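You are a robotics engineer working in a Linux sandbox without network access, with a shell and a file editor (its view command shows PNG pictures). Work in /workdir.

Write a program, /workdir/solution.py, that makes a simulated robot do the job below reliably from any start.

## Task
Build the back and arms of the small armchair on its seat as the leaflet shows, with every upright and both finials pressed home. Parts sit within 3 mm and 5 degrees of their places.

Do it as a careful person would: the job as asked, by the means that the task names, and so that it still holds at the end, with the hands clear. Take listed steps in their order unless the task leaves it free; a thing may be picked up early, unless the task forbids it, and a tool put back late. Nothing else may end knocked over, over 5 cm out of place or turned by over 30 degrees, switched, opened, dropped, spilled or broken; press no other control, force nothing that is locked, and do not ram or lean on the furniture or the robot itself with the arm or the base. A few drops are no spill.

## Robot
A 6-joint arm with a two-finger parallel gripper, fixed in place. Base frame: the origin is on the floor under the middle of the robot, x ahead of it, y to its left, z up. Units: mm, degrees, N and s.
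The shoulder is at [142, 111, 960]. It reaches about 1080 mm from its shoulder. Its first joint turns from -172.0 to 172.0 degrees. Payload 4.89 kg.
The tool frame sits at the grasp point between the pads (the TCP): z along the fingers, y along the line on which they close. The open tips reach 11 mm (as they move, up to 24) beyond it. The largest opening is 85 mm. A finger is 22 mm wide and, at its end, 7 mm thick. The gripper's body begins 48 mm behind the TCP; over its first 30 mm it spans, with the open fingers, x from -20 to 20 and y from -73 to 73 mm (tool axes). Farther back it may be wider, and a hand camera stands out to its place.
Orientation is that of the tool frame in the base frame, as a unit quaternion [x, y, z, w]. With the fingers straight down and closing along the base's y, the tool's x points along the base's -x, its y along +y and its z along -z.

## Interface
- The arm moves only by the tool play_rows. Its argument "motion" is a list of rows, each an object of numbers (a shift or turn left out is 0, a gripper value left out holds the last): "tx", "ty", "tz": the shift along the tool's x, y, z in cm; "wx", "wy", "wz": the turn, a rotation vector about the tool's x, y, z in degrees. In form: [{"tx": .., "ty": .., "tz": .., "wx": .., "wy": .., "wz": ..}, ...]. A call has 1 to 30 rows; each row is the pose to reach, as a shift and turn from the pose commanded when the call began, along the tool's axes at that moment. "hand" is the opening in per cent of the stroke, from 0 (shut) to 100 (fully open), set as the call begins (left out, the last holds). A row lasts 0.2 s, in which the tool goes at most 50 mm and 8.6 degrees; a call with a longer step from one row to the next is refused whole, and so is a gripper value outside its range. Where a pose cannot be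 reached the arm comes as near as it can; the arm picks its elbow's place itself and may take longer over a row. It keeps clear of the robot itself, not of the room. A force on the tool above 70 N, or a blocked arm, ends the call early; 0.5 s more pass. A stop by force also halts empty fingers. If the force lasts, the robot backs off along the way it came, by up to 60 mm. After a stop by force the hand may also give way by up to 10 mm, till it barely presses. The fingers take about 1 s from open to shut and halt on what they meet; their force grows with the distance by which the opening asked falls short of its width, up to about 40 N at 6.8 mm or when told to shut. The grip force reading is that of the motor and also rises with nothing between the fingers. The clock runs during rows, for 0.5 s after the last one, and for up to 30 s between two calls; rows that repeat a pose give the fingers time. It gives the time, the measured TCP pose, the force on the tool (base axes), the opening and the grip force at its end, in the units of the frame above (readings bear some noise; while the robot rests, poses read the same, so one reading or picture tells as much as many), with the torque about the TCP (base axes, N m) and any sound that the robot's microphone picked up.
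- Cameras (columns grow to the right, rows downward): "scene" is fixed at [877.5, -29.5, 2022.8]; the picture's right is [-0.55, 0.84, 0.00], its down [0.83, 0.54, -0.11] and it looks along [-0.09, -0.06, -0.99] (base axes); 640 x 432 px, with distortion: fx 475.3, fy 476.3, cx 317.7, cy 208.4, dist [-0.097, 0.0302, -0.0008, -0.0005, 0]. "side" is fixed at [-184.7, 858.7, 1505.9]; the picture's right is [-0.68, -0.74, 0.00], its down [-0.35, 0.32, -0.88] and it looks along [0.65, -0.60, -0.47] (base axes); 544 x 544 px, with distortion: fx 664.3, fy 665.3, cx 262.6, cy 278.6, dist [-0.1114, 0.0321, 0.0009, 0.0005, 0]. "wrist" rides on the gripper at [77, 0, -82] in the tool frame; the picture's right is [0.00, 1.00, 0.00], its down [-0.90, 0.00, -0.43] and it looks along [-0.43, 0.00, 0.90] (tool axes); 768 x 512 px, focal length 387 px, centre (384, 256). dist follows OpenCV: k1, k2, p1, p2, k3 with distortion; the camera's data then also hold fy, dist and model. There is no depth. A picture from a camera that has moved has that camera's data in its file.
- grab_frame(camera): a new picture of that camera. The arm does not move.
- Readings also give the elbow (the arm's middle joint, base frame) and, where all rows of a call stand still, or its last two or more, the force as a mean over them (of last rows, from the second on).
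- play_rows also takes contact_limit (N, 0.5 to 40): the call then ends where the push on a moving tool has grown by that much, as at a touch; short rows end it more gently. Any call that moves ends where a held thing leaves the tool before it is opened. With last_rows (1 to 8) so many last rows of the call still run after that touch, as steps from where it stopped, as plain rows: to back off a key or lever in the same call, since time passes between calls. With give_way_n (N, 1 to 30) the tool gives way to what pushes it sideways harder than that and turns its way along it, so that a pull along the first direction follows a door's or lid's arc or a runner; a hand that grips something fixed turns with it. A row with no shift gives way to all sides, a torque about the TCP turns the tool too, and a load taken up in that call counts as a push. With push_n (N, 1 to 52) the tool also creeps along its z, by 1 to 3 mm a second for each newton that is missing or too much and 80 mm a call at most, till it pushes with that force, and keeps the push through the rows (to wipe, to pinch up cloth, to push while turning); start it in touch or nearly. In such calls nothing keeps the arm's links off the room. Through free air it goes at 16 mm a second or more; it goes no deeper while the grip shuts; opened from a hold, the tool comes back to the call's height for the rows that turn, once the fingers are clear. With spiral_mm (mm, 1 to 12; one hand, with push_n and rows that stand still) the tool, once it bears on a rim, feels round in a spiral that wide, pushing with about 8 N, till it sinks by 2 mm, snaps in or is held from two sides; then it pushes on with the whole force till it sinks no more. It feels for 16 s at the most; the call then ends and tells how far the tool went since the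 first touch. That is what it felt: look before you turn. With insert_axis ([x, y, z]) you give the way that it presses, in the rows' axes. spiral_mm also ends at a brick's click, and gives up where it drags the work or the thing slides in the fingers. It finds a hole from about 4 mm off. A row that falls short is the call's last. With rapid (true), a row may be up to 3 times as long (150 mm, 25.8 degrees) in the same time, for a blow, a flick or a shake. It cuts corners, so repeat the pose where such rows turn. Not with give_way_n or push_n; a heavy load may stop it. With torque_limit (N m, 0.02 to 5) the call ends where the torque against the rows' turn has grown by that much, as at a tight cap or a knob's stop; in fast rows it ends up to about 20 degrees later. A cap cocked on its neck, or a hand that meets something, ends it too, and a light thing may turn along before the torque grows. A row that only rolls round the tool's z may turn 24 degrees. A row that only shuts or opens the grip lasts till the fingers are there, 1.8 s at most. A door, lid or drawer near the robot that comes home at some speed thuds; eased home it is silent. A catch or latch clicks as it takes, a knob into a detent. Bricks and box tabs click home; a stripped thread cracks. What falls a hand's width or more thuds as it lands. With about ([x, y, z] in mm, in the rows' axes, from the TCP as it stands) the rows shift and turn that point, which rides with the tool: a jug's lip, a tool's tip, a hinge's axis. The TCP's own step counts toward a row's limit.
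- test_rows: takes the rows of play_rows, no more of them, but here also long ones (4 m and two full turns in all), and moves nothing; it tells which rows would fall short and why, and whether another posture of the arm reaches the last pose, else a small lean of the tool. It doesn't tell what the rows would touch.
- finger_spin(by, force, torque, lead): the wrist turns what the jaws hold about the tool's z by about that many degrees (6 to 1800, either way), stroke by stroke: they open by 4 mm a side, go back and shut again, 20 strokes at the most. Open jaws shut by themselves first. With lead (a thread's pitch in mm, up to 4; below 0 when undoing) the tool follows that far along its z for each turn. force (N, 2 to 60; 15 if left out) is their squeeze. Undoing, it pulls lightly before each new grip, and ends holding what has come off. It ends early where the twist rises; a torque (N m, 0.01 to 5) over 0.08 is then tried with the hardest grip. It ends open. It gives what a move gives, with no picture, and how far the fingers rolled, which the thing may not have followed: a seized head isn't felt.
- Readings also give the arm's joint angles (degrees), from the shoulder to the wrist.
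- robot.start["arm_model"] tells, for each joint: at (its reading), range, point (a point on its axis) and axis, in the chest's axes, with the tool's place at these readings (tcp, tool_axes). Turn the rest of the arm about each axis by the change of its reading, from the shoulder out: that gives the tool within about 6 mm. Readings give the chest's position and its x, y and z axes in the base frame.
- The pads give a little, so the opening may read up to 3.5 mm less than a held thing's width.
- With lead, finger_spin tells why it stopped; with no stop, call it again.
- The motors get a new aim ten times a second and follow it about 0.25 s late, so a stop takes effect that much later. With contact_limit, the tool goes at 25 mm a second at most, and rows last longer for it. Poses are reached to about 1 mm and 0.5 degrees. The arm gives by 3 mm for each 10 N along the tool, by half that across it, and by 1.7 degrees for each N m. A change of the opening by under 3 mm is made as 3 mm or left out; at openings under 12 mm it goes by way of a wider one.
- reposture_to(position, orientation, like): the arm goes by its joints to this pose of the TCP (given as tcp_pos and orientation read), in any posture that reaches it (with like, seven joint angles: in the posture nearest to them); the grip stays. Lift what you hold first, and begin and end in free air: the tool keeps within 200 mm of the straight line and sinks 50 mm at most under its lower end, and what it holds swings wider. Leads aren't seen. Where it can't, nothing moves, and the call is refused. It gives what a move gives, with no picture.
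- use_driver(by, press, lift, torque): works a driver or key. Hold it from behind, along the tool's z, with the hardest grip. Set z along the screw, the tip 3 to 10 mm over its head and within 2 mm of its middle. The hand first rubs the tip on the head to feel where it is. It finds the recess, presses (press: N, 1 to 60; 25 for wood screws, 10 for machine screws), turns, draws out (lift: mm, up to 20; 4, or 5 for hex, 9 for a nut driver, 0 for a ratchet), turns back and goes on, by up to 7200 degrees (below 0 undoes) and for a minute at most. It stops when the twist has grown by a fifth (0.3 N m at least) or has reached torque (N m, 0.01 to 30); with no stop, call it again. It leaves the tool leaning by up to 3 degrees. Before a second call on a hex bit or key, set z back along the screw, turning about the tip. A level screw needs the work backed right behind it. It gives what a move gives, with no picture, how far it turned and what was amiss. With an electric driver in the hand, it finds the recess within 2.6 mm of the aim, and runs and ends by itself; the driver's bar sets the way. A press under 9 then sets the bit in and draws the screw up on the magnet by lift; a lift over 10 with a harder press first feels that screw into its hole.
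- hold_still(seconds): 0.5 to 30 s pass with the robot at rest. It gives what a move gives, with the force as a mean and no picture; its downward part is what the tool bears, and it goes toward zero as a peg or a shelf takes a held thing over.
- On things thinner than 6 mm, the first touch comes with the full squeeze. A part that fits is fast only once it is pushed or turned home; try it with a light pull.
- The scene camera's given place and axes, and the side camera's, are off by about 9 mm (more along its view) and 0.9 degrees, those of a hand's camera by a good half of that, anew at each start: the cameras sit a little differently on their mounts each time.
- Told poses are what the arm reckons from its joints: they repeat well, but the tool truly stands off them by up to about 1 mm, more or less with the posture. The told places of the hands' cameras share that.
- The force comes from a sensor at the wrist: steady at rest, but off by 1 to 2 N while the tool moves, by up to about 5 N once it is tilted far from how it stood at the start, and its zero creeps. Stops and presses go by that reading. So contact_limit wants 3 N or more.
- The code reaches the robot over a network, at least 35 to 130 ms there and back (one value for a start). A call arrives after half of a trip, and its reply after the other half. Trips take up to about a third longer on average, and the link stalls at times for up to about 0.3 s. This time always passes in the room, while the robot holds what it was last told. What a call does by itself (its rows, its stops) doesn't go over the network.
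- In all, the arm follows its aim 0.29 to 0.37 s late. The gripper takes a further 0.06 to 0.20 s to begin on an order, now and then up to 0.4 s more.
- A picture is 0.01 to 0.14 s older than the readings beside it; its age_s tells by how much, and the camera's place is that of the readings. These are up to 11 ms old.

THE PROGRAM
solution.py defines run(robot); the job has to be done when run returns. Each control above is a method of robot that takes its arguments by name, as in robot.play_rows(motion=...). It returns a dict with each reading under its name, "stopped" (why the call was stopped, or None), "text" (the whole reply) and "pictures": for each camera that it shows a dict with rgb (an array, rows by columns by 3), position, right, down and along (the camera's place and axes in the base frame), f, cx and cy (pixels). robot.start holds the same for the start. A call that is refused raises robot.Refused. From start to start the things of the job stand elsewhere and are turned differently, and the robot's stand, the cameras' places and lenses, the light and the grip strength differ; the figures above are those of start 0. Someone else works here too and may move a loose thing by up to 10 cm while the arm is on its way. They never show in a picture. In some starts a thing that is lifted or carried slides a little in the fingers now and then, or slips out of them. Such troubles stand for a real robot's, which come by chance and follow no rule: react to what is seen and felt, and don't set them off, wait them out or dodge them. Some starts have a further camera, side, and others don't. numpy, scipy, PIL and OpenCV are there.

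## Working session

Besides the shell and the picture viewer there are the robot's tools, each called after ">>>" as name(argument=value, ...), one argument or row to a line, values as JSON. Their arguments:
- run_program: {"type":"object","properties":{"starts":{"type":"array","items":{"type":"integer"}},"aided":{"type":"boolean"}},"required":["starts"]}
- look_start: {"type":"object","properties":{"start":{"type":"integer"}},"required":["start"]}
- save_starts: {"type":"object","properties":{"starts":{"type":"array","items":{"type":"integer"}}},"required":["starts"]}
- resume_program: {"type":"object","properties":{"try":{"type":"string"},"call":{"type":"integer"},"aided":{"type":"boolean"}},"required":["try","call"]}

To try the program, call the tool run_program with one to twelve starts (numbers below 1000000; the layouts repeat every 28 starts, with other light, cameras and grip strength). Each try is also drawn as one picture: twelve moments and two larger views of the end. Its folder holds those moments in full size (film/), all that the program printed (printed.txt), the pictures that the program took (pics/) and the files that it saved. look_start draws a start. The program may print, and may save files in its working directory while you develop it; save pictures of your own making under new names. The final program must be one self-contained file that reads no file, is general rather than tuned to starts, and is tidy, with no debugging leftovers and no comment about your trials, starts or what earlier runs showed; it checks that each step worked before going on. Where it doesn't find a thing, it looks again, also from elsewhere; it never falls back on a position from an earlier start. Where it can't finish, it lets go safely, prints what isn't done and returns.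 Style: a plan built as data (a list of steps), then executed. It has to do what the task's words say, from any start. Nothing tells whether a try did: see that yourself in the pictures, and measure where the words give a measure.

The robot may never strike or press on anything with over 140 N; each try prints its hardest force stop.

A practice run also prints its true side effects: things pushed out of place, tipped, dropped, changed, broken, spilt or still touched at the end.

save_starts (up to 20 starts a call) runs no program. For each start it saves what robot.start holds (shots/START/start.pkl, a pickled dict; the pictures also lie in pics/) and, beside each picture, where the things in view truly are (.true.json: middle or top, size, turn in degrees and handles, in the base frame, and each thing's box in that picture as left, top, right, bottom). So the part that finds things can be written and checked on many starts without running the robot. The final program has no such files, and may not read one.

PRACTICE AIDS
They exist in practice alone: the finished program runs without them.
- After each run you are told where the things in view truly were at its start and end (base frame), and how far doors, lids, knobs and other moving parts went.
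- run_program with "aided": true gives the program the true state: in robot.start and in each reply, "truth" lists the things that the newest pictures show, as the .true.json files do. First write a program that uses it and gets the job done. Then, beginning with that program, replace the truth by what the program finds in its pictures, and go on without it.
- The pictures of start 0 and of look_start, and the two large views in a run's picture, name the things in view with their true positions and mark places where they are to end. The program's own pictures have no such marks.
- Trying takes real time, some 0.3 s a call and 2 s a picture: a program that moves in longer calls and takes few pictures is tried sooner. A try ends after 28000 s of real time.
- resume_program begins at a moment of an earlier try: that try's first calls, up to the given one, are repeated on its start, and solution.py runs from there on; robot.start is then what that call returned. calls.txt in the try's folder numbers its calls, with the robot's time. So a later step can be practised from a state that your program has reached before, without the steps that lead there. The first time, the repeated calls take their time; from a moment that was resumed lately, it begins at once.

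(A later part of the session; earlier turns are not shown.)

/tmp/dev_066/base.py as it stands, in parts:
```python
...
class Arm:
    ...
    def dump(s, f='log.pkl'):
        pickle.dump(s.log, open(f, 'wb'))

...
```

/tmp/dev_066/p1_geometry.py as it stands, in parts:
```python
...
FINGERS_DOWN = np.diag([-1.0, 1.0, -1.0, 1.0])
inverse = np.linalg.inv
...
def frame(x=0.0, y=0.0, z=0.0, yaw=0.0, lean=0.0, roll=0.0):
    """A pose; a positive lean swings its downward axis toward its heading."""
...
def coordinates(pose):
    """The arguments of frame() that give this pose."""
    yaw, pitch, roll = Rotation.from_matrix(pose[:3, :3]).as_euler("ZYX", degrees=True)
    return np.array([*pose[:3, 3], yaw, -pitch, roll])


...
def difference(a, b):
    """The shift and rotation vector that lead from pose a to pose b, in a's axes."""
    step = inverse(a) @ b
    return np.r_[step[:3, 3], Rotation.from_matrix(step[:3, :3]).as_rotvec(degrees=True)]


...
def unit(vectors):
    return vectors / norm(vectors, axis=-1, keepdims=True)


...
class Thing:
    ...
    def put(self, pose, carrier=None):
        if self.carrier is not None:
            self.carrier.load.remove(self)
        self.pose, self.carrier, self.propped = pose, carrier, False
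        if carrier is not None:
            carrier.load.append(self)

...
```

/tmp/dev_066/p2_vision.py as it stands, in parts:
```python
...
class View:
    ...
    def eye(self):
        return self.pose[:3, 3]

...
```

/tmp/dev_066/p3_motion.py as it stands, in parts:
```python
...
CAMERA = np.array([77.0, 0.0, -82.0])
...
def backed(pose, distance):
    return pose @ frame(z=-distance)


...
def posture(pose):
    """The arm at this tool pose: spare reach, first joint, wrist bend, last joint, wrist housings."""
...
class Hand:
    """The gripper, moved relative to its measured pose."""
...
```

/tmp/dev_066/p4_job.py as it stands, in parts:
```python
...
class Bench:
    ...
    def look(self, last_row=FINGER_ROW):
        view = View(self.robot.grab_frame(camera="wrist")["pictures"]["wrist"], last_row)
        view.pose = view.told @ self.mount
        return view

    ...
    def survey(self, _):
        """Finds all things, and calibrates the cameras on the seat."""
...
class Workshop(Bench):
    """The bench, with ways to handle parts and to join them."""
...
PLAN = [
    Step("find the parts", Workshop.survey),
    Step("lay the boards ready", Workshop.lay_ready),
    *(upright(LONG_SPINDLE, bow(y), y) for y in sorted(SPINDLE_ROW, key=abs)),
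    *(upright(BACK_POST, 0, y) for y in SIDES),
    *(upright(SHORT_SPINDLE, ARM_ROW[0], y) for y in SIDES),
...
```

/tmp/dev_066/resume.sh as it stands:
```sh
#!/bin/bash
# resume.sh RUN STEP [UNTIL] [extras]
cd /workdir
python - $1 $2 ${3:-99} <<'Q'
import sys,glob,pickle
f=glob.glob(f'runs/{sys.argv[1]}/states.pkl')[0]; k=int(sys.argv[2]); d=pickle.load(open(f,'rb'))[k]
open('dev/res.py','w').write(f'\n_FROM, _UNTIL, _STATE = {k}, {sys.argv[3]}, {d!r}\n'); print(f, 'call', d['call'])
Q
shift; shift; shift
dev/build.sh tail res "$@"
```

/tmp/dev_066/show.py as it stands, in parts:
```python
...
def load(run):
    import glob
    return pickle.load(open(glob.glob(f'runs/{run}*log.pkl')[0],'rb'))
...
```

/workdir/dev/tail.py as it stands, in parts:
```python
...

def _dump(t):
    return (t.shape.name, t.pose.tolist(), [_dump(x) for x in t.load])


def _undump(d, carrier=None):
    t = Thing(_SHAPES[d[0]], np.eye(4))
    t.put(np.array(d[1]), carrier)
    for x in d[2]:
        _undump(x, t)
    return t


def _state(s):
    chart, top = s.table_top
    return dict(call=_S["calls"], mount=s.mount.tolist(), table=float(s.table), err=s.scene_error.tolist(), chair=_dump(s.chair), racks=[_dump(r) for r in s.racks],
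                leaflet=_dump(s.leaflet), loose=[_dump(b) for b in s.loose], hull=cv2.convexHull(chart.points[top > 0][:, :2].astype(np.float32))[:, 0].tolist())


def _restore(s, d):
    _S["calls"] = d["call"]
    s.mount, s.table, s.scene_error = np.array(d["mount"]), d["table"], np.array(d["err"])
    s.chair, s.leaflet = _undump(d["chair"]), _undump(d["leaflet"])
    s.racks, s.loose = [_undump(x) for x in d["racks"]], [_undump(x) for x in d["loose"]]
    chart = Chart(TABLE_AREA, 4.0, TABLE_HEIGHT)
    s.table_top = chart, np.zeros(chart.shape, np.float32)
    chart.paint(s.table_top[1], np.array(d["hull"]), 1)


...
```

>>> run_program(
  starts=[161,162,163,164,165,166,167,168,169,170,171,172],
  aided=false,
)

```text
start 161: the program ran to its end; ended at 1978 s after 1007 calls; force stops 0; side effects: none; picture: runs/068_start161/film.png
truly, at the start (base frame, mm): chair arm middle [777.0, -458.0, 749.0], turned -90.0 degrees; chair arm middle [884.0, -642.0, 749.0], turned 89.0 degrees; curved crest rail middle [888.0, 337.0, 761.0], turned -149.0 degrees; back post middle [951.0, 191.0, 883.0], turned -91.0 degrees; back post middle [950.0, 135.0, 883.0], turned -91.0 degrees; long spindle middle [895.0, 192.0, 863.0], turned -91.0 degrees; long spindle middle [894.0, 136.0, 863.0], turned -91.0 degrees; long spindle middle [839.0, 193.0, 863.0], turned -91.0 degrees; long spindle middle [838.0, 137.0, 863.0], turned -91.0 degrees; long spindle middle [783.0, 166.0, 863.0], turned -91.0 degrees; arm stump middle [873.0, -318.0, 814.0], turned -84.0 degrees; arm stump middle [879.0, -374.0, 814.0], turned -84.0 degrees; short spindle middle [818.0, -324.0, 814.0], turned -84.0 degrees; short spindle middle [823.0, -380.0, 814.0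], turned -84.0 degrees; ball finial middle [762.0, -330.0, 791.0], turned -84.0 degrees; ball finial middle [768.0, -386.0, 791.0], turned -84.0 degrees
truly, at the end (base frame, mm): chair arm middle [809.0, -220.0, 876.0], turned -90.0 degrees; chair arm middle [809.0, 20.0, 876.0], turned -90.0 degrees; curved crest rail middle [905.0, -100.0, 983.0], turned -90.0 degrees; back post middle [898.0, 20.0, 882.0], turned -138.0 degrees; back post middle [898.0, -220.0, 882.0], turned -115.0 degrees; long spindle middle [913.0, -24.0, 861.0], turned -161.0 degrees; long spindle middle [913.0, -176.0, 861.0], turned -103.0 degrees; long spindle middle [921.0, -62.0, 861.0], turned -165.0 degrees; long spindle middle [921.0, -138.0, 861.0], turned -97.0 degrees; long spindle middle [924.0, -100.0, 861.0], turned -111.0 degrees; arm stump middle [732.0, -220.0, 812.0], turned -95.0 degrees; arm stump middle [732.0, 21.0, 812.0], turned -103.0 degrees; short spindle middle [815.0, -220.0, 812.0], turned -77.0 degrees; short spindle middle [815.0, 20.0, 812.0], turned -56.0 degrees; ball finial middle [898.0, -220.0, 1020.0], turned -90.0 degrees; ball finial middle [898.0, 20.0, 1020.0], turned -55.0 degrees

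start 162: the program ran to its end; ended at 1751 s after 960 calls; force stops 0; side effects: none; picture: runs/068_start162/film.png
truly, at the start (base frame, mm): chair arm middle [873.0, -450.0, 749.0], turned -94.0 degrees; chair arm middle [825.0, -574.0, 749.0], turned 111.0 degrees; curved crest rail middle [923.0, 296.0, 761.0], turned -167.0 degrees; back post middle [867.0, 187.0, 883.0], turned -89.0 degrees; back post middle [867.0, 131.0, 883.0], turned -89.0 degrees; long spindle middle [811.0, 186.0, 863.0], turned -89.0 degrees; long spindle middle [811.0, 130.0, 863.0], turned -89.0 degrees; long spindle middle [755.0, 186.0, 863.0], turned -89.0 degrees; long spindle middle [755.0, 130.0, 863.0], turned -89.0 degrees; long spindle middle [699.0, 157.0, 863.0], turned -89.0 degrees; arm stump middle [918.0, -310.0, 814.0], turned -84.0 degrees; arm stump middle [923.0, -366.0, 814.0], turned -84.0 degrees; short spindle middle [862.0, -316.0, 814.0], turned -84.0 degrees; short spindle middle [867.0, -372.0, 814.0], turned -84.0 degrees; ball finial middle [806.0, -321.0, 791.0], turned -84.0 degrees; ball finial middle [812.0, -377.0, 791.0], turned -84.0 degrees
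truly, at the end (base frame, mm): chair arm middle [809.0, 20.0, 876.0], turned -90.0 degrees; chair arm middle [810.0, -220.0, 876.0], turned -90.0 degrees; curved crest rail middle [906.0, -99.0, 983.0], turned -90.0 degrees; back post middle [898.0, 20.0, 882.0], turned -141.0 degrees; back post middle [899.0, -220.0, 882.0], turned -113.0 degrees; long spindle middle [914.0, -24.0, 861.0], turned -105.0 degrees; long spindle middle [914.0, -176.0, 861.0], turned -57.0 degrees; long spindle middle [922.0, -62.0, 861.0], turned -114.0 degrees; long spindle middle [922.0, -138.0, 861.0], turned -45.0 degrees; long spindle middle [925.0, -100.0, 861.0], turned -110.0 degrees; arm stump middle [733.0, -220.0, 812.0], turned -92.0 degrees; arm stump middle [732.0, 20.0, 812.0], turned -104.0 degrees; short spindle middle [816.0, -220.0, 812.0], turned -80.0 degrees; short spindle middle [816.0, 20.0, 812.0], turned -58.0 degrees; ball finial middle [806.0, -321.0, 791.0], turned -84.0 degrees; ball finial middle [812.0, -377.0, 791.0], turned -84.0 degrees
Stopped, as the hand fell short of its goal. Not done: put on crest rail, press on finial, press on finial.

start 163: the program ran to its end; ended at 1761 s after 905 calls; force stops 0; side effects: none; picture: runs/068_start163/film.png
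truly, at the start (base frame, mm): chair arm middle [771.0, -449.0, 749.0], turned -86.0 degrees; chair arm middle [691.0, -575.0, 749.0], turned 111.0 degrees; curved crest rail middle [809.0, 389.0, 761.0], turned -14.0 degrees; back post middle [728.0, 232.0, 883.0], turned -91.0 degrees; back post middle [727.0, 176.0, 883.0], turned -91.0 degrees; long spindle middle [672.0, 234.0, 863.0], turned -91.0 degrees; long spindle middle [671.0, 178.0, 863.0], turned -91.0 degrees; long spindle middle [616.0, 235.0, 863.0], turned -91.0 degrees; long spindle middle [615.0, 179.0, 863.0], turned -91.0 degrees; long spindle middle [559.0, 208.0, 863.0], turned -91.0 degrees; arm stump middle [785.0, -277.0, 814.0], turned -89.0 degrees; arm stump middle [786.0, -333.0, 814.0], turned -89.0 degrees; short spindle middle [729.0, -278.0, 814.0], turned -89.0 degrees; short spindle middle [730.0, -334.0, 814.0], turned -89.0 degrees; ball finial middle [673.0, -280.0, 791.0], turned -89.0 degrees; ball finial middle [674.0, -335.0, 791.0], turned -89.0 degrees
truly, at the end (base frame, mm): chair arm middle [660.0, -170.0, 876.0], turned -90.0 degrees; chair arm middle [659.0, 70.0, 876.0], turned -90.0 degrees; curved crest rail middle [756.0, -50.0, 983.0], turned -90.0 degrees; back post middle [748.0, 70.0, 882.0], turned -143.0 degrees; back post middle [749.0, -170.0, 882.0], turned -84.0 degrees; long spindle middle [764.0, 26.0, 861.0], turned -109.0 degrees; long spindle middle [764.0, -126.0, 861.0], turned -52.0 degrees; long spindle middle [772.0, -12.0, 861.0], turned -119.0 degrees; long spindle middle [772.0, -88.0, 861.0], turned -51.0 degrees; long spindle middle [775.0, -50.0, 861.0], turned -104.0 degrees; arm stump middle [583.0, -170.0, 812.0], turned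 -96.0 degrees; arm stump middle [582.0, 70.0, 812.0], turned -116.0 degrees; short spindle middle [666.0, -170.0, 812.0], turned -83.0 degrees; short spindle middle [665.0, 70.0, 812.0], turned -56.0 degrees; ball finial middle [748.0, 70.0, 1020.0], turned -77.0 degrees; ball finial middle [749.0, -170.0, 1020.0], turned -94.0 degrees

start 164: the program ran to its end; ended at 1781 s after 960 calls; force stops 0; side effects: none; picture: runs/068_start164/film.png
truly, at the start (base frame, mm): chair arm middle [607.0, -531.0, 749.0], turned -77.0 degrees; chair arm middle [687.0, -671.0, 749.0], turned 107.0 degrees; curved crest rail middle [773.0, 283.0, 761.0], turned 167.0 degrees; back post middle [805.0, 119.0, 883.0], turned -93.0 degrees; back post middle [803.0, 63.0, 883.0], turned -93.0 degrees; long spindle middle [749.0, 121.0, 863.0], turned -93.0 degrees; long spindle middle [747.0, 66.0, 863.0], turned -93.0 degrees; long spindle middle [694.0, 124.0, 863.0], turned -93.0 degrees; long spindle middle [691.0, 68.0, 863.0], turned -93.0 degrees; long spindle middle [636.0, 99.0, 863.0], turned -93.0 degrees; arm stump middle [803.0, -360.0, 814.0], turned -83.0 degrees; arm stump middle [810.0, -415.0, 814.0], turned -83.0 degrees; short spindle middle [747.0, -367.0, 814.0], turned -83.0 degrees; short spindle middle [754.0, -422.0, 814.0], turned -83.0 degrees; ball finial middle [692.0, -374.0, 791.0], turned -83.0 degrees; ball finial middle [699.0, -429.0, 791.0], turned -83.0 degrees
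truly, at the end (base frame, mm): chair arm middle [658.0, -270.0, 876.0], turned -90.0 degrees; chair arm middle [659.0, -30.0, 876.0], turned -90.0 degrees; curved crest rail middle [755.0, -150.0, 983.0], turned -90.0 degrees; back post middle [748.0, -30.0, 882.0], turned -135.0 degrees; back post middle [747.0, -270.0, 882.0], turned -114.0 degrees; long spindle middle [764.0, -74.0, 861.0], turned -154.0 degrees; long spindle middle [763.0, -226.0, 861.0], turned -42.0 degrees; long spindle middle [771.0, -113.0, 861.0], turned -113.0 degrees; long spindle middle [771.0, -189.0, 861.0], turned -45.0 degrees; long spindle middle [774.0, -151.0, 861.0], turned -117.0 degrees; arm stump middle [581.0, -270.0, 812.0], turned -108.0 degrees; arm stump middle [582.0, -30.0, 813.0], turned -132.0 degrees; short spindle middle [664.0, -270.0, 812.0], turned -89.0 degrees; short spindle middle [665.0, -30.0, 812.0], turned -54.0 degrees; ball finial middle [747.0, -270.0, 1020.0], turned -102.0 degrees; ball finial middle [748.0, -30.0, 1020.0], turned -50.0 degrees

start 165: the program ran to its end; ended at 1685 s after 939 calls; force stops 0; side effects: none; picture: runs/068_start165/film.png
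truly, at the start (base frame, mm): chair arm middle [790.0, -316.0, 749.0], turned -86.0 degrees; chair arm middle [765.0, -472.0, 749.0], turned -20.0 degrees; curved crest rail middle [719.0, 470.0, 761.0], turned -11.0 degrees; back post middle [810.0, 345.0, 883.0], turned -89.0 degrees; back post middle [810.0, 289.0, 883.0], turned -89.0 degrees; long spindle middle [754.0, 345.0, 863.0], turned -89.0 degrees; long spindle middle [754.0, 289.0, 863.0], turned -89.0 degrees; long spindle middle [698.0, 344.0, 863.0], turned -89.0 degrees; long spindle middle [699.0, 288.0, 863.0], turned -89.0 degrees; long spindle middle [642.0, 315.0, 863.0], turned -89.0 degrees; arm stump middle [784.0, -177.0, 814.0], turned -89.0 degrees; arm stump middle [785.0, -233.0, 814.0], turned -89.0 degrees; short spindle middle [728.0, -178.0, 814.0], turned -89.0 degrees; short spindle middle [729.0, -234.0, 814.0], turned -89.0 degrees; ball finial middle [672.0, -179.0, 791.0], turned -89.0 degrees; ball finial middle [673.0, -235.0, 791.0], turned -89.0 degrees
truly, at the end (base frame, mm): chair arm middle [710.0, -69.0, 877.0], turned -90.0 degrees; chair arm middle [710.0, 170.0, 876.0], turned -90.0 degrees; curved crest rail middle [807.0, 51.0, 983.0], turned -90.0 degrees; back post middle [799.0, 171.0, 882.0], turned -145.0 degrees; back post middle [800.0, -69.0, 882.0], turned -114.0 degrees; long spindle middle [815.0, 127.0, 861.0], turned -166.0 degrees; long spindle middle [815.0, -25.0, 861.0], turned -63.0 degrees; long spindle middle [822.0, 89.0, 861.0], turned -125.0 degrees; long spindle middle [823.0, 13.0, 861.0], turned -102.0 degrees; long spindle middle [825.0, 51.0, 861.0], turned -113.0 degrees; arm stump middle [633.0, -70.0, 812.0], turned -82.0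 degrees; arm stump middle [633.0, 170.0, 813.0], turned -89.0 degrees; short spindle middle [717.0, -70.0, 813.0], turned -80.0 degrees; short spindle middle [716.0, 170.0, 812.0], turned -56.0 degrees; ball finial middle [800.0, -69.0, 1020.0], turned -88.0 degrees; ball finial middle [799.0, 171.0, 1020.0], turned -62.0 degrees

start 166: the program ran to its end; ended at 1685 s after 981 calls; force stops 0; side effects: none; picture: runs/068_start166/film.png
truly, at the start (base frame, mm): chair arm middle [782.0, -461.0, 749.0], turned -89.0 degrees; chair arm middle [746.0, -609.0, 749.0], turned 38.0 degrees; curved crest rail middle [776.0, 351.0, 761.0], turned 156.0 degrees; back post middle [854.0, 170.0, 883.0], turned -91.0 degrees; back post middle [853.0, 114.0, 883.0], turned -91.0 degrees; long spindle middle [798.0, 171.0, 863.0], turned -91.0 degrees; long spindle middle [797.0, 115.0, 863.0], turned -91.0 degrees; long spindle middle [742.0, 172.0, 863.0], turned -91.0 degrees; long spindle middle [741.0, 116.0, 863.0], turned -91.0 degrees; long spindle middle [686.0, 145.0, 863.0], turned -91.0 degrees; arm stump middle [899.0, -329.0, 814.0], turned -92.0 degrees; arm stump middle [897.0, -385.0, 814.0], turned -92.0 degrees; short spindle middle [843.0, -327.0, 814.0], turned -92.0 degrees; short spindle middle [841.0, -383.0, 814.0], turned -92.0 degrees; ball finial middle [787.0, -325.0, 791.0], turned -92.0 degrees; ball finial middle [785.0, -381.0, 791.0], turned -92.0 degrees
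truly, at the end (base frame, mm): chair arm middle [758.0, 20.0, 876.0], turned -90.0 degrees; chair arm middle [759.0, -220.0, 876.0], turned -90.0 degrees; curved crest rail middle [855.0, -100.0, 983.0], turned -90.0 degrees; back post middle [847.0, 20.0, 882.0], turned -137.0 degrees; back post middle [848.0, -220.0, 882.0], turned -115.0 degrees; long spindle middle [863.0, -24.0, 861.0], turned -151.0 degrees; long spindle middle [863.0, -176.0, 861.0], turned -38.0 degrees; long spindle middle [871.0, -62.0, 861.0], turned -109.0 degrees; long spindle middle [871.0, -138.0, 861.0], turned -41.0 degrees; long spindle middle [873.0, -100.0, 861.0], turned -111.0 degrees; arm stump middle [682.0, -220.0, 812.0], turned -95.0 degrees; arm stump middle [681.0, 20.0, 812.0], turned -101.0 degrees; short spindle middle [765.0, -220.0, 812.0], turned -88.0 degrees; short spindle middle [764.0, 20.0, 812.0], turned -65.0 degrees; ball finial middle [848.0, -220.0, 1020.0], turned -79.0 degrees; ball finial middle [847.0, 20.0, 1020.0], turned -38.0 degrees

start 167: the program ran to its end; ended at 1627 s after 894 calls; force stops 0; side effects: none; picture: runs/068_start167/film.png
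truly, at the start (base frame, mm): chair arm middle [791.0, -320.0, 749.0], turned -98.0 degrees; chair arm middle [746.0, -444.0, 749.0], turned -76.0 degrees; curved crest rail middle [742.0, 455.0, 761.0], turned 173.0 degrees; back post middle [738.0, 348.0, 883.0], turned -77.0 degrees; back post middle [751.0, 294.0, 883.0], turned -77.0 degrees; long spindle middle [683.0, 336.0, 863.0], turned -77.0 degrees; long spindle middle [696.0, 281.0, 863.0], turned -77.0 degrees; long spindle middle [629.0, 323.0, 863.0], turned -77.0 degrees; long spindle middle [642.0, 268.0, 863.0], turned -77.0 degrees; long spindle middle [581.0, 283.0, 863.0], turned -77.0 degrees; arm stump middle [844.0, -182.0, 814.0], turned -93.0 degrees; arm stump middle [842.0, -238.0, 814.0], turned -93.0 degrees; short spindle middle [788.0, -179.0, 814.0], turned -93.0 degrees; short spindle middle [786.0, -235.0, 814.0], turned -93.0 degrees; ball finial middle [732.0, -177.0, 791.0], turned -93.0 degrees; ball finial middle [730.0, -232.0, 791.0], turned -93.0 degrees
truly, at the end (base frame, mm): chair arm middle [709.0, -70.0, 877.0], turned -90.0 degrees; chair arm middle [708.0, 170.0, 876.0], turned -90.0 degrees; curved crest rail middle [805.0, 50.0, 983.0], turned -90.0 degrees; back post middle [798.0, 170.0, 882.0], turned -136.0 degrees; back post middle [798.0, -70.0, 882.0], turned -111.0 degrees; long spindle middle [813.0, 126.0, 861.0], turned -105.0 degrees; long spindle middle [813.0, -26.0, 861.0], turned -53.0 degrees; long spindle middle [821.0, 88.0, 861.0], turned -105.0 degrees; long spindle middle [821.0, 12.0, 861.0], turned -36.0 degrees; long spindle middle [824.0, 50.0, 861.0], turned -101.0 degrees; arm stump middle [632.0, -70.0, 812.0], turned -85.0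 degrees; arm stump middle [632.0, 170.0, 812.0], turned -89.0 degrees; short spindle middle [715.0, -70.0, 813.0], turned -85.0 degrees; short spindle middle [715.0, 170.0, 812.0], turned -60.0 degrees; ball finial middle [798.0, 170.0, 1020.0], turned -65.0 degrees; ball finial middle [798.0, -70.0, 1020.0], turned -108.0 degrees

start 168: the program ran to its end; ended at 1822 s after 1027 calls; force stops 0; side effects: none; picture: runs/068_start168/film.png
truly, at the start (base frame, mm): chair arm middle [840.0, -426.0, 749.0], turned -90.0 degrees; chair arm middle [857.0, -582.0, 749.0], turned -28.0 degrees; curved crest rail middle [788.0, 427.0, 761.0], turned 154.0 degrees; back post middle [856.0, 288.0, 883.0], turned -83.0 degrees; back post middle [863.0, 232.0, 883.0], turned -83.0 degrees; long spindle middle [801.0, 281.0, 863.0], turned -83.0 degrees; long spindle middle [807.0, 225.0, 863.0], turned -83.0 degrees; long spindle middle [745.0, 275.0, 863.0], turned -83.0 degrees; long spindle middle [751.0, 219.0, 863.0], turned -83.0 degrees; long spindle middle [693.0, 240.0, 863.0], turned -83.0 degrees; arm stump middle [846.0, -279.0, 814.0], turned -96.0 degrees; arm stump middle [840.0, -335.0, 814.0], turned -96.0 degrees; short spindle middle [790.0, -274.0, 814.0], turned -96.0 degrees; short spindle middle [784.0, -330.0, 814.0], turned -96.0 degrees; ball finial middle [734.0, -268.0, 791.0], turned -96.0 degrees; ball finial middle [729.0, -324.0, 791.0], turned -96.0 degrees
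truly, at the end (base frame, mm): chair arm middle [808.0, -170.0, 877.0], turned -90.0 degrees; chair arm middle [809.0, 70.0, 876.0], turned -90.0 degrees; curved crest rail middle [905.0, -51.0, 983.0], turned -90.0 degrees; back post middle [898.0, 70.0, 882.0], turned -140.0 degrees; back post middle [898.0, -170.0, 882.0], turned -116.0 degrees; long spindle middle [914.0, 25.0, 861.0], turned -153.0 degrees; long spindle middle [914.0, -127.0, 861.0], turned -104.0 degrees; long spindle middle [921.0, -13.0, 861.0], turned -112.0 degrees; long spindle middle [921.0, -89.0, 861.0], turned -48.0 degrees; long spindle middle [924.0, -51.0, 861.0], turned -108.0 degrees; arm stump middle [732.0, -170.0, 812.0], turned -90.0 degrees; arm stump middle [733.0, 70.0, 812.0], turned -97.0 degrees; short spindle middle [815.0, -170.0, 813.0], turned -88.0 degrees; short spindle middle [815.0, 70.0, 812.0], turned -66.0 degrees; ball finial middle [898.0, -170.0, 1020.0], turned -85.0 degrees; ball finial middle [899.0, 70.0, 1020.0], turned -66.0 degrees

start 169: the program ran to its end; ended at 1602 s after 873 calls; force stops 0; side effects: none; picture: runs/068_start169/film.png
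truly, at the start (base frame, mm): chair arm middle [766.0, -422.0, 749.0], turned -92.0 degrees; chair arm middle [838.0, -585.0, 749.0], turned -172.0 degrees; curved crest rail middle [778.0, 379.0, 761.0], turned -14.0 degrees; back post middle [796.0, 220.0, 883.0], turned -99.0 degrees; back post middle [787.0, 165.0, 883.0], turned -99.0 degrees; long spindle middle [741.0, 229.0, 863.0], turned -99.0 degrees; long spindle middle [732.0, 174.0, 863.0], turned -99.0 degrees; long spindle middle [686.0, 238.0, 863.0], turned -99.0 degrees; long spindle middle [677.0, 183.0, 863.0], turned -99.0 degrees; long spindle middle [626.0, 219.0, 863.0], turned -99.0 degrees; arm stump middle [872.0, -264.0, 814.0], turned -75.0 degrees; arm stump middle [887.0, -318.0, 814.0], turned -75.0 degrees; short spindle middle [818.0, -278.0, 814.0], turned -75.0 degrees; short spindle middle [833.0, -332.0, 814.0], turned -75.0 degrees; ball finial middle [764.0, -293.0, 791.0], turned -75.0 degrees; ball finial middle [779.0, -347.0, 791.0], turned -75.0 degrees
truly, at the end (base frame, mm): chair arm middle [711.0, -169.0, 876.0], turned -89.0 degrees; chair arm middle [710.0, 71.0, 876.0], turned -89.0 degrees; curved crest rail middle [807.0, -48.0, 983.0], turned -90.0 degrees; back post middle [799.0, 72.0, 882.0], turned -150.0 degrees; back post middle [800.0, -169.0, 883.0], turned -74.0 degrees; long spindle middle [815.0, 28.0, 861.0], turned -115.0 degrees; long spindle middle [815.0, -124.0, 862.0], turned -47.0 degrees; long spindle middle [823.0, -10.0, 861.0], turned -122.0 degrees; long spindle middle [823.0, -86.0, 861.0], turned -46.0 degrees; long spindle middle [826.0, -48.0, 861.0], turned -126.0 degrees; arm stump middle [635.0, -170.0, 812.0], turned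 -92.0 degrees; arm stump middle [633.0, 70.0, 812.0], turned -97.0 degrees; short spindle middle [717.0, -169.0, 812.0], turned -68.0 degrees; short spindle middle [716.0, 70.0, 812.0], turned -43.0 degrees; ball finial middle [764.0, -293.0, 791.0], turned -75.0 degrees; ball finial middle [779.0, -347.0, 791.0], turned -75.0 degrees
Stopped, as the crest rail is stuck. Not done: put on crest rail, press on finial, press on finial.

start 170: the program ran to its end; ended at 1558 s after 911 calls; force stops 0; side effects: none; picture: runs/068_start170/film.png
truly, at the start (base frame, mm): chair arm middle [787.0, -388.0, 749.0], turned -102.0 degrees; chair arm middle [734.0, -526.0, 749.0], turned -91.0 degrees; curved crest rail middle [888.0, 450.0, 761.0], turned 14.0 degrees; back post middle [838.0, 279.0, 883.0], turned -98.0 degrees; back post middle [831.0, 224.0, 883.0], turned -98.0 degrees; long spindle middle [783.0, 287.0, 863.0], turned -98.0 degrees; long spindle middle [775.0, 232.0, 863.0], turned -98.0 degrees; long spindle middle [727.0, 295.0, 863.0], turned -98.0 degrees; long spindle middle [720.0, 239.0, 863.0], turned -98.0 degrees; long spindle middle [668.0, 275.0, 863.0], turned -98.0 degrees; arm stump middle [785.0, -234.0, 814.0], turned -89.0 degrees; arm stump middle [786.0, -290.0, 814.0], turned -89.0 degrees; short spindle middle [729.0, -235.0, 814.0], turned -89.0 degrees; short spindle middle [730.0, -291.0, 814.0], turned -89.0 degrees; ball finial middle [673.0, -236.0, 791.0], turned -89.0 degrees; ball finial middle [674.0, -292.0, 791.0], turned -89.0 degrees
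truly, at the end (base frame, mm): chair arm middle [759.0, -120.0, 876.0], turned -90.0 degrees; chair arm middle [759.0, 120.0, 876.0], turned -90.0 degrees; curved crest rail middle [855.0, 0.0, 983.0], turned -90.0 degrees; back post middle [848.0, 120.0, 882.0], turned -148.0 degrees; back post middle [848.0, -120.0, 882.0], turned -117.0 degrees; long spindle middle [864.0, 76.0, 861.0], turned -119.0 degrees; long spindle middle [864.0, -76.0, 861.0], turned -117.0 degrees; long spindle middle [871.0, 38.0, 861.0], turned -129.0 degrees; long spindle middle [871.0, -38.0, 861.0], turned -110.0 degrees; long spindle middle [874.0, 0.0, 861.0], turned -122.0 degrees; arm stump middle [682.0, -120.0, 812.0], turned -83.0 degrees; arm stump middle [682.0, 120.0, 812.0], turned -36.0 degrees; short spindle middle [765.0, -120.0, 812.0], turned -80.0 degrees; short spindle middle [765.0, 120.0, 812.0], turned -57.0 degrees; ball finial middle [848.0, -120.0, 1020.0], turned -52.0 degrees; ball finial middle [848.0, 120.0, 1020.0], turned -41.0 degrees

start 171: the program ran to its end; ended at 1957 s after 1035 calls; force stops 0; side effects: none; picture: runs/068_start171/film.png
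truly, at the start (base frame, mm): chair arm middle [762.0, -448.0, 749.0], turned -101.0 degrees; chair arm middle [726.0, -608.0, 749.0], turned -71.0 degrees; curved crest rail middle [739.0, 421.0, 761.0], turned -29.0 degrees; back post middle [814.0, 276.0, 883.0], turned -79.0 degrees; back post middle [825.0, 222.0, 883.0], turned -79.0 degrees; long spindle middle [759.0, 266.0, 863.0], turned -79.0 degrees; long spindle middle [770.0, 211.0, 863.0], turned -79.0 degrees; long spindle middle [704.0, 255.0, 863.0], turned -79.0 degrees; long spindle middle [715.0, 200.0, 863.0], turned -79.0 degrees; long spindle middle [655.0, 216.0, 863.0], turned -79.0 degrees; arm stump middle [820.0, -261.0, 814.0], turned -76.0 degrees; arm stump middle [834.0, -315.0, 814.0], turned -76.0 degrees; short spindle middle [766.0, -275.0, 814.0], turned -76.0 degrees; short spindle middle [779.0, -329.0, 814.0], turned -76.0 degrees; ball finial middle [712.0, -288.0, 791.0], turned -76.0 degrees; ball finial middle [725.0, -342.0, 791.0], turned -76.0 degrees
truly, at the end (base frame, mm): chair arm middle [658.0, -170.0, 876.0], turned -90.0 degrees; chair arm middle [659.0, 70.0, 876.0], turned -90.0 degrees; curved crest rail middle [755.0, -50.0, 983.0], turned -90.0 degrees; back post middle [748.0, 70.0, 882.0], turned -139.0 degrees; back post middle [748.0, -170.0, 882.0], turned -74.0 degrees; long spindle middle [764.0, 26.0, 861.0], turned -158.0 degrees; long spindle middle [763.0, -126.0, 861.0], turned -31.0 degrees; long spindle middle [771.0, -12.0, 861.0], turned -157.0 degrees; long spindle middle [771.0, -88.0, 861.0], turned -33.0 degrees; long spindle middle [774.0, -50.0, 861.0], turned -104.0 degrees; arm stump middle [582.0, -170.0, 812.0], turned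 -105.0 degrees; arm stump middle [582.0, 70.0, 813.0], turned -117.0 degrees; short spindle middle [665.0, -170.0, 812.0], turned -76.0 degrees; short spindle middle [665.0, 70.0, 812.0], turned -45.0 degrees; ball finial middle [748.0, -170.0, 1020.0], turned -83.0 degrees; ball finial middle [748.0, 70.0, 1020.0], turned -62.0 degrees

start 172: the program ran to its end; ended at 1899 s after 1025 calls; force stops 0; side effects: none; picture: runs/068_start172/film.png
truly, at the start (base frame, mm): chair arm middle [819.0, -434.0, 749.0], turned -90.0 degrees; chair arm middle [790.0, -559.0, 749.0], turned -126.0 degrees; curved crest rail middle [986.0, 66.0, 761.0], turned 93.0 degrees; back post middle [841.0, 228.0, 883.0], turned -92.0 degrees; back post middle [839.0, 172.0, 883.0], turned -92.0 degrees; long spindle middle [785.0, 230.0, 863.0], turned -92.0 degrees; long spindle middle [783.0, 174.0, 863.0], turned -92.0 degrees; long spindle middle [729.0, 232.0, 863.0], turned -92.0 degrees; long spindle middle [727.0, 176.0, 863.0], turned -92.0 degrees; long spindle middle [672.0, 206.0, 863.0], turned -92.0 degrees; arm stump middle [924.0, -286.0, 814.0], turned -92.0 degrees; arm stump middle [922.0, -342.0, 814.0], turned -92.0 degrees; short spindle middle [868.0, -285.0, 814.0], turned -92.0 degrees; short spindle middle [866.0, -341.0, 814.0], turned -92.0 degrees; ball finial middle [812.0, -283.0, 791.0], turned -92.0 degrees; ball finial middle [811.0, -339.0, 791.0], turned -92.0 degrees
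truly, at the end (base frame, mm): chair arm middle [760.0, -170.0, 876.0], turned -90.0 degrees; chair arm middle [758.0, 70.0, 876.0], turned -90.0 degrees; curved crest rail middle [856.0, -49.0, 983.0], turned -90.0 degrees; back post middle [847.0, 71.0, 882.0], turned -141.0 degrees; back post middle [849.0, -169.0, 882.0], turned -75.0 degrees; long spindle middle [863.0, 27.0, 861.0], turned -106.0 degrees; long spindle middle [864.0, -125.0, 861.0], turned -54.0 degrees; long spindle middle [871.0, -11.0, 861.0], turned -110.0 degrees; long spindle middle [872.0, -87.0, 861.0], turned -37.0 degrees; long spindle middle [874.0, -49.0, 861.0], turned -110.0 degrees; arm stump middle [683.0, -170.0, 812.0], turned -91.0 degrees; arm stump middle [682.0, 70.0, 812.0], turned -98.0 degrees; short spindle middle [766.0, -170.0, 812.0], turned -86.0 degrees; short spindle middle [765.0, 70.0, 812.0], turned -68.0 degrees; ball finial middle [849.0, -169.0, 1020.0], turned -91.0 degrees; ball finial middle [848.0, 71.0, 1020.0], turned -89.0 degrees
```

```bash
cd /workdir; ls runs/068_start162 runs/068_start169; tail -n 130 runs/068_start162/calls.txt | cut -c1-170 | head -8; ls runs/068_start162/pics | tail -20 | tr '\n' ' '; grep -c . /tmp/mock2.txt; grep '<\|Error' /tmp/mock2.txt | sed -E 's/ [0-9]+(\([^)]*\))?\/[0-9]+//g; s/ v[0-9]+//g' | cut -c1-330
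```

```text
runs/068_start162:
calls.txt
film
film.png
pics
printed.txt
solution.py

runs/068_start169:
calls.txt
film
film.png
pics
printed.txt
solution.py
831 1439.1 s play_rows
832 1439.2 s grab_frame
833 1442.6 s play_rows
834 1444.1 s play_rows
835 1445.7 s play_rows
836 1449.6 s play_rows
837 1449.7 s grab_frame
838 1451.4 s play_rows
942_wrist.json 942_wrist.png 944_wrist.json 944_wrist.png 946_wrist.json 946_wrist.png 949_wrist.json 949_wrist.png 954_wrist.json 954_wrist.png 970_wrist.json 970_wrist.png 974_wrist.json 974_wrist.png 978_wrist.json 978_wrist.png 986_wrist.json 986_wrist.png 995_wrist.json 995_wrist.png 7
  File "/workdir/dev/mock2.py", line 27, in <module>
AttributeError: 'NoneType' object has no attribute 'loose'
```

```bash
cd /workdir && cat > dev/poses.py <<'E'
import sys,glob,json
for n in ('p1_geometry','p2_vision','p3_motion'): exec(open(f'dev/{n}.py').read())
np.set_printoptions(suppress=True,linewidth=200,precision=1)
def pic(f):
    d=json.load(open(f)); d=d.get('camera',d) if isinstance(d.get('camera'),dict) else d
    d['rgb']=cv2.imread(f[:-4]+'png')[...,::-1]; return d
def tool_of(d):
    c=np.eye(4); c[:3,:3]=np.array([d['right'],d['down'],d['along']]).T; c[:3,3]=d['position']
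    m=np.eye(4); a=unit(np.array([-0.43,0,0.9])); m[:3,:3]=np.array([[0,1,0],np.cross(a,[0,1,0]),a]).T; m[:3,3]=CAMERA
    return c@inverse(m)
if __name__=='__main__':
    fs=sorted(glob.glob(f'runs/{sys.argv[1]}/pics/*.json'),key=lambda f:int(f.split('/')[-1].split('_')[0]))
    for f in fs[-int(sys.argv[2]):]:
        d=json.load(open(f))
        if 'wrist' in f:
            t=tool_of(d); print(f.split('/')[-1][:-11],coordinates(t@FINGERS_DOWN),np.array(posture(t)[:4]).round())
        else: print(f.split('/')[-1])
E
cat runs/068_start162/pics/995_wrist.json | tr -d ' \n'; echo; python dev/poses.py 068_start162 42; echo; python dev/poses.py 068_start169 22
```

```text
{"position":[921.8,-120.7,1148.4],"right":[-1.0,-0.0062,-0.0008],"down":[-0.0062,0.9995,-0.03],"along":[0.001,-0.03,-0.9995],"f":387.0,"cx":384.0,"cy":256.0,"age_s":0.038}
778 [662.7 -61.6 879.5   7.1  44.9   0. ] [473. -28.  66. -27.]
780 [663.6 -21.7 879.4   4.5  44.9   0.1] [477. -23.  71. -20.]
782 [664.6  17.9 879.9   1.7  44.6  -0.1] [475. -16.  78. -13.]
784 [694.6  18.5 879.5   1.7  44.6  -0.1] [443. -15.  78. -12.]
786 [724.7  19.8 880.    1.7  44.6  -0.1] [412. -14.  79. -11.]
789 [724.   18.8 860.    1.7  44.6  -0.1] [413. -14.  79. -11.]
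790 [724.   18.8 860.    1.7  44.6  -0.1] [413. -14.  79. -11.]
807 [ 897.5 -220.7 1116.    -7.    29.9    0.2] [ 96. -26.  80. -17.]
809 [ 614.3 -358.7  981.   -32.6   25.    -0.1] [324. -47.  84. -13.]
812 [ 680.8 -371.1  838.6  -92.8   -0.2   -0.1] [193. -42.  90.  51.]
815 [ 681.6 -370.6  763.8  -92.8   -0.2   -0.2] [203. -41.  90.  51.]
824 [ 737.6 -219.7 1065.1   -0.3   -0.3   -0.1] [123. -29.  90. -28.]
829 [ 782.2 -220.3 1031.2   -0.3   -0.1    0.1] [101. -27.  90. -27.]
836 [ 781.3 -220.6  986.8   -0.3   -0.2    0.2] [119. -27.  90. -27.]
843 [ 781.8 -220.6  942.6    0.2   -0.2    0.2] [135. -27.  90. -27.]
853 [ 781.4 -220.7  898.3    0.1    0.1    0.3] [149. -27.  90. -27.]
858 [ 781.9 -220.3  891.2    0.1   -0.4    0.2] [149. -27.  90. -27.]
866 [ 811.8 -255.5 1049.9  -84.7   -0.5   -0.1] [ 56. -29.  90.  56.]
868 [ 785.9 -138.2 1031.9  -74.9   40.1   -0.1] [197. -10. 126.  58.]
870 [ 898.4   20.2 1116.1   -6.6   30.    -0. ] [121.  -8.  89.  -1.]
876 [ 819.  -387.6  980.3  -49.3   24.9    0.1] [131. -34.  96.  14.]
879 [ 846.7 -448.7  839.    -4.6    0.1    0.2] [ 12. -38.  90. -34.]
883 [ 846.1 -447.8  764.1   -4.7    0.1    0.4] [ 20. -38.  90. -34.]
892 [ 738.2   20.7 1065.1   -0.2   -0.3   -0.3] [152. -10.  90.  -9.]
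897 [ 782.4   21.1 1031.3   -0.4    0.5    0. ] [133.  -9.  90.  -9.]
902 [782.2  19.1 985.9   0.1   0.4   0. ] [153.  -9.  90.  -9.]
911 [782.   20.2 941.8  -0.4   0.3   0. ] [169.  -9.  90.  -9.]
920 [783.   20.3 896.5  -0.4   0.4  -0. ] [182.  -9.  90.  -9.]
929 [782.2  19.4 891.2   0.1   0.2   0.5] [183.  -9.  90.  -9.]
937 [ 822.1  -13.8 1049.6  -68.7   -0.2    0.3] [ 88. -11.  90.  57.]
940 [ 768.5  -53.2 1032.1   61.3   39.9   -0.1] [212. -28.  50. -89.]
942 [ 898.1 -220.4 1115.8   -7.    30.     0.5] [ 96. -26.  80. -17.]
944 [ 898.6   19.3 1115.2   -6.7   29.8   -0.3] [121.  -8.  90.  -1.]
946 [869.3 368.9 992.3 -51.5  25.1   0.3] [ 21.  22. 114.  72.]
949 [858.1 262.9 849.6  11.8  -0.1   0.1] [75.  9. 90. -3.]
954 [926.2 278.1 774.5  12.3   0.   -0.4] [15.  9. 90. -3.]
970 [768.  234.  991.9  68.4  25.1  -0. ] [198.   0.  67. -66.]
974 [821.4 334.2 841.4 175.1 -29.9  -0.2] [ 188.   18.  101. -160.]
978 [789.  336.3 777.  175.5 -30.   -0.1] [ 218.   19.  101. -160.]
986 [ 878.   -87.7 1078.2   91.7  -30.    -0.1] [  44.   -7.  120. -100.]
995 [ 921.7  -89.8 1040.2   90.3  -27.3   -0.1] [ 13.  -8. 117. -99.]
1003 [ 923.8  -87.6 1002.9   90.8  -29.4    0. ] [ 25.  -7. 119. -99.]

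812 [ 782.4 -540.9  979.7  -36.7   25.    -0.1] [ 91. -46.  86.  -9.]
815 [ 828.  -528.7  837.7  -81.8   20.    -0.4] [ 40. -39. 104.  41.]
817 [ 833.4 -554.5  766.2  -82.2   19.8   -0.2] [ 25. -40. 103.  40.]
826 [ 632.2   70.5 1067.4    0.6   19.8   -0.2] [330.  -8.  87.  -8.]
829 [ 677.4   69.9 1032.9    0.2   19.8    0.1] [311.  -7.  88.  -7.]
837 [677.4  70.5 988.6   0.2  19.6   0.1] [333.  -7.  88.  -7.]
846 [676.7  69.6 944.    0.2  20.3  -0. ] [355.  -7.  87.  -7.]
854 [676.5  69.5 900.8  -0.4  19.8   0.3] [368.  -7.  87.  -6.]
859 [677.7  70.2 893.4   0.2  20.2  -0. ] [371.  -7.  88.  -7.]
865 [ 722.4   37.8 1049.7  -64.7   -0.1   -0.2] [174.  -8.  90.  56.]
868 [ 672.1   -6.2 1033.3   65.6   39.9    0.3] [292. -29.  50. -96.]
870 [ 798.4 -169.6 1116.    -3.7   30.2    0. ] [194. -27.  79. -20.]
873 [ 797.1   70.5 1116.    -3.9   29.8    0.2] [208.  -5.  89.  -1.]
875 [745.  291.3 990.8  73.3  24.6   0.2] [198.   5.  67. -66.]
878 [713.7 413.8 850.2 -13.8   0.1   0.3] [143.  22.  90.  36.]
882 [781.3 397.7 774.5 -13.8   0.1   0.2] [103.  19.  90.  33.]
890 [ 777.8  -50.  1075.3  -89.8   -0.2    0.2] [114. -15.  90.  75.]
896 [ 821.4  -50.  1036.3  -89.8   -2.5   -0.4] [ 89. -15.  88.  75.]
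902 [ 822.5  -49.8 1017.1  -90.7   -1.7    0.5] [101. -14.  88.  76.]
910 [ 825.2  -49.5 1016.5  -90.7   -2.3    0.1] [ 97. -14.  88.  76.]
918 [ 823.8  -47.2 1020.2  -90.7   -2.5   -0.1] [ 96. -14.  88.  76.]
921 [ 823.7  -47.9 1021.4  -90.7   -3.5    0.2] [ 96. -15.  87.  76.]
```

```bash
cd /workdir && python - <<'E'
__name__='x'
exec(open('dev/poses.py').read())
p=frame(923.8,-87.6,1002.9,90.8,-29.4)@FINGERS_DOWN
print([round(float(posture(backed(p,d))[0]),1) for d in (0,25,50,75)])
ims=[cv2.imread(f'runs/068_start169/pics/{k}_wrist.png') for k in (890,896,902,921)]
cv2.imwrite('pics/show.png',np.vstack([np.hstack(ims[:2]),np.hstack(ims[2:])]))
E
tail -n 24 runs/068_start162/calls.txt | tr '\n' ';'; echo; tail -n 42 runs/068_start169/calls.txt | tr '\n' ';'
```

```text
[25.0, 17.4, 9.1, 0.1]
937 1694.6 s play_rows;938 1701.4 s play_rows;939 1703.5 s play_rows;940 1703.6 s grab_frame;941 1707.4 s play_rows;942 1708.9 s play_rows;943 1710.5 s play_rows;944 1712.1 s play_rows;945 1714.6 s play_rows;946 1717.3 s play_rows;947 1720.2 s play_rows;948 1721.3 s play_rows;949 1723.7 s play_rows;950 1725.1 s play_rows;951 1727.6 s play_rows;952 1729.0 s play_rows;953 1731.3 s play_rows;954 1732.7 s play_rows;955 1735.1 s play_rows;956 1736.4 s play_rows;957 1738.6 s play_rows;958 1740.0 s play_rows;959 1746.8 s play_rows;960 1750.9 s play_rows;
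832 1529.6 s play_rows;833 1532.8 s play_rows;834 1534.3 s play_rows;835 1538.3 s play_rows;836 1538.3 s grab_frame;837 1540.0 s play_rows;838 1541.5 s play_rows;839 1543.1 s play_rows;840 1544.6 s play_rows;841 1548.7 s play_rows;842 1548.7 s grab_frame;843 1550.3 s play_rows;844 1551.9 s play_rows;845 1553.4 s play_rows;846 1555.0 s play_rows;847 1556.6 s play_rows;848 1558.9 s play_rows;849 1559.0 s grab_frame;850 1560.6 s play_rows;851 1562.2 s play_rows;852 1563.7 s play_rows;853 1565.4 s play_rows;854 1567.0 s play_rows;855 1568.6 s play_rows;856 1570.7 s play_rows;857 1570.7 s grab_frame;858 1574.9 s play_rows;859 1577.1 s play_rows;860 1577.1 s grab_frame;861 1578.4 s play_rows;862 1579.7 s play_rows;863 1580.9 s play_rows;864 1582.1 s play_rows;865 1583.4 s play_rows;866 1584.6 s play_rows;867 1585.9 s play_rows;868 1587.1 s play_rows;869 1588.7 s play_rows;870 1591.2 s play_rows;871 1594.0 s play_rows;872 1600.9 s play_rows;873 1602.2 s play_rows;
```

View /workdir/pics/show.png

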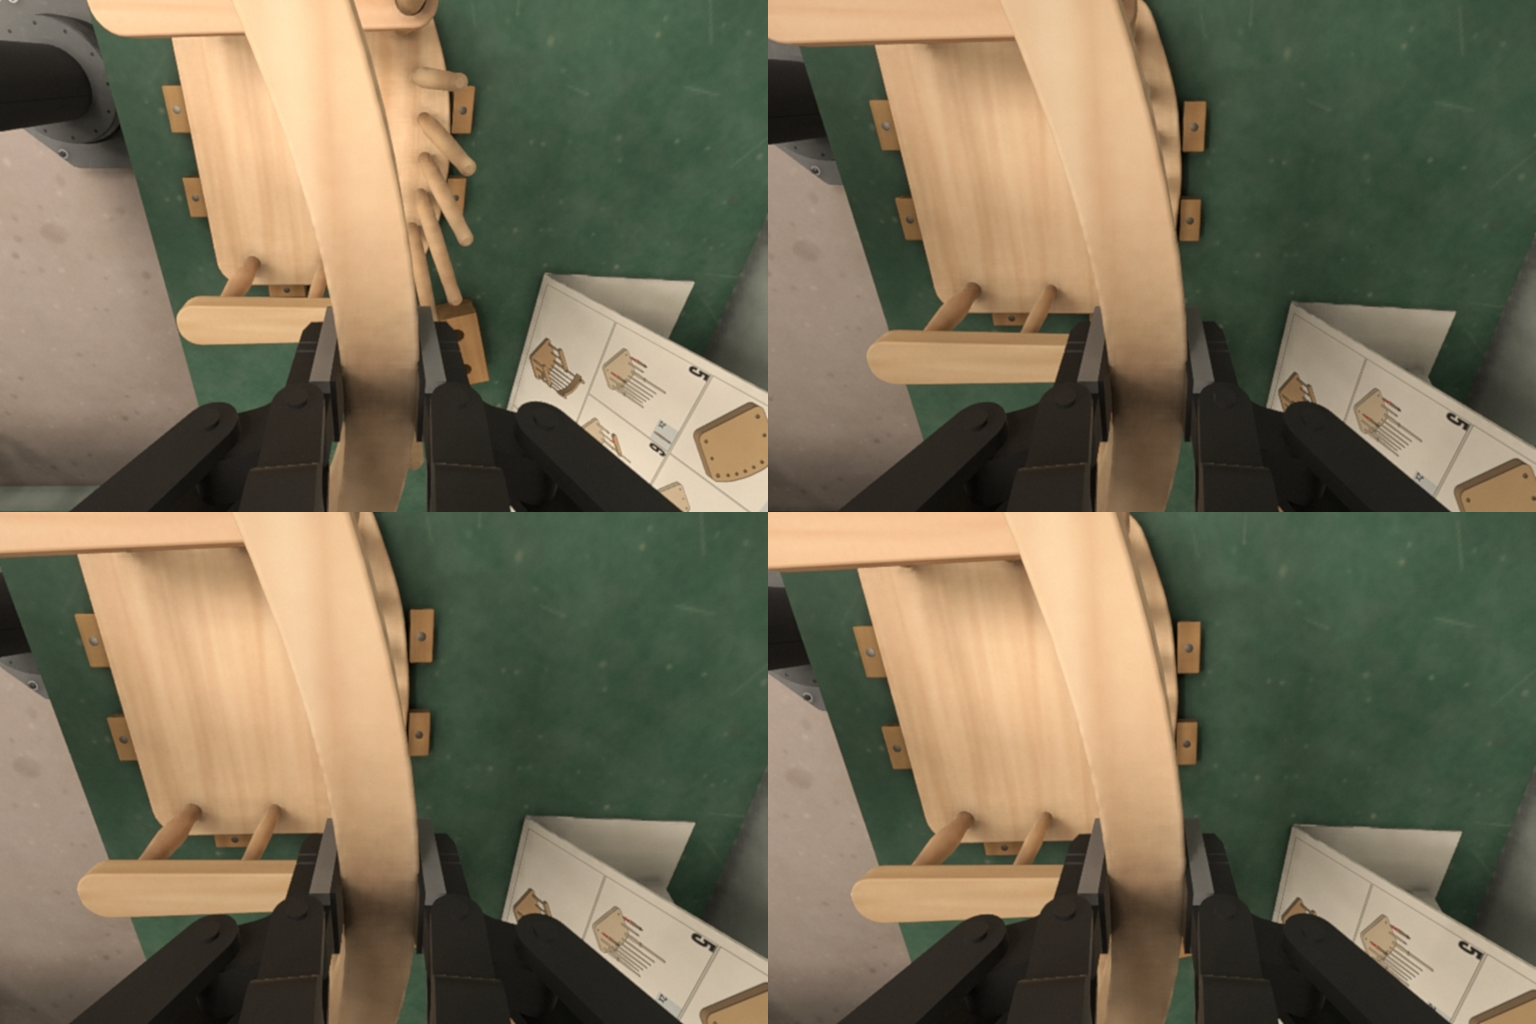

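```bash
cd /workdir && cat > dev/state_from.py <<'E'
"""state_from.py RUN STEP LASTPIC: rebuild the state of a run without logs from its pictures"""
import sys,pickle,os
run_,k,last=sys.argv[1],int(sys.argv[2]),int(sys.argv[3])
__name__='x'
exec(open('dev/poses.py').read()); exec(open('dev/p4_job.py').read())
fs=[f for f in sorted(glob.glob(f'runs/{run_}/pics/*.json'),key=lambda f:int(f.split('/')[-1].split('_')[0])) if not f.split('/')[-1].startswith('000')]
grabs=[int(l.split()[0]) for l in open(f'runs/{run_}/calls.txt') if 'grab_frame' in l]
nums=[int(f.split('/')[-1].split('_')[0]) for f in fs]; print(len(grabs),len(fs),list(zip(nums,grabs))[-14:])
it=iter(fs)
class R:
    start=dict(tcp_pos=[450,0,1130],orientation=[0,1,0,0],finger_gap=85,contact_force=[0,0,0]); Refused=KeyError
    @staticmethod
    def grab_frame(camera):
        f=next(it); assert camera in f,(camera,f); return {'pictures':{camera:pic(f)}}
def setpose(h,p):
    h.reading=dict(h.reading,tcp_pos=p[:3,3],orientation=Rotation.from_matrix(p[:3,:3]).as_quat())
Hand.glide=lambda h,g,step=0,**k:setpose(h,g)
s=Workshop(R); s.survey(None); print(coordinates(s.chair.pose),difference(np.eye(4),s.mount))
for step in PLAN[2:k]:
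    part=next(p for parts in (s.loose,*(r.load for r in s.racks)) for p in parts if p.shape is step.shape)
    if part in s.loose: s.loose.remove(part)
    part.put(step.place,s.chair)
_S={'calls':grabs[nums.index(last)]}
src=open('dev/tail.py').read()
exec(src[src.index('def _dump'):src.index('def _undump')]); exec(src[src.index('def _state'):src.index('def _restore')])
pickle.dump({k:_state(s)},open(f'runs/{run_}/states.pkl','wb'))
E
python dev/state_from.py 068_start169 15 868; python dev/state_from.py 068_start162 15 940; dev/resume.sh 068_start169 15 15
```

```text
255 255 [(859, 800), (865, 806), (868, 809), (870, 811), (873, 813), (875, 815), (878, 818), (882, 822), (890, 830), (896, 836), (902, 842), (910, 849), (918, 857), (921, 860)]
[797.1 -49.5 740.2   0.1  -0.    0. ] [ 1.7 -1.  -6.4 -0.2  0.2 -0. ]
283 283 [(929, 868), (937, 876), (940, 879), (942, 881), (944, 883), (946, 885), (949, 888), (954, 893), (970, 908), (974, 912), (978, 916), (986, 924), (995, 932), (1003, 940)]
[ 897.7 -100.3  739.9   -0.2   -0.     0. ] [  0.9  -4.2 -12.4   0.3   0.3  -0.3]
runs/068_start169/states.pkl call 809
```

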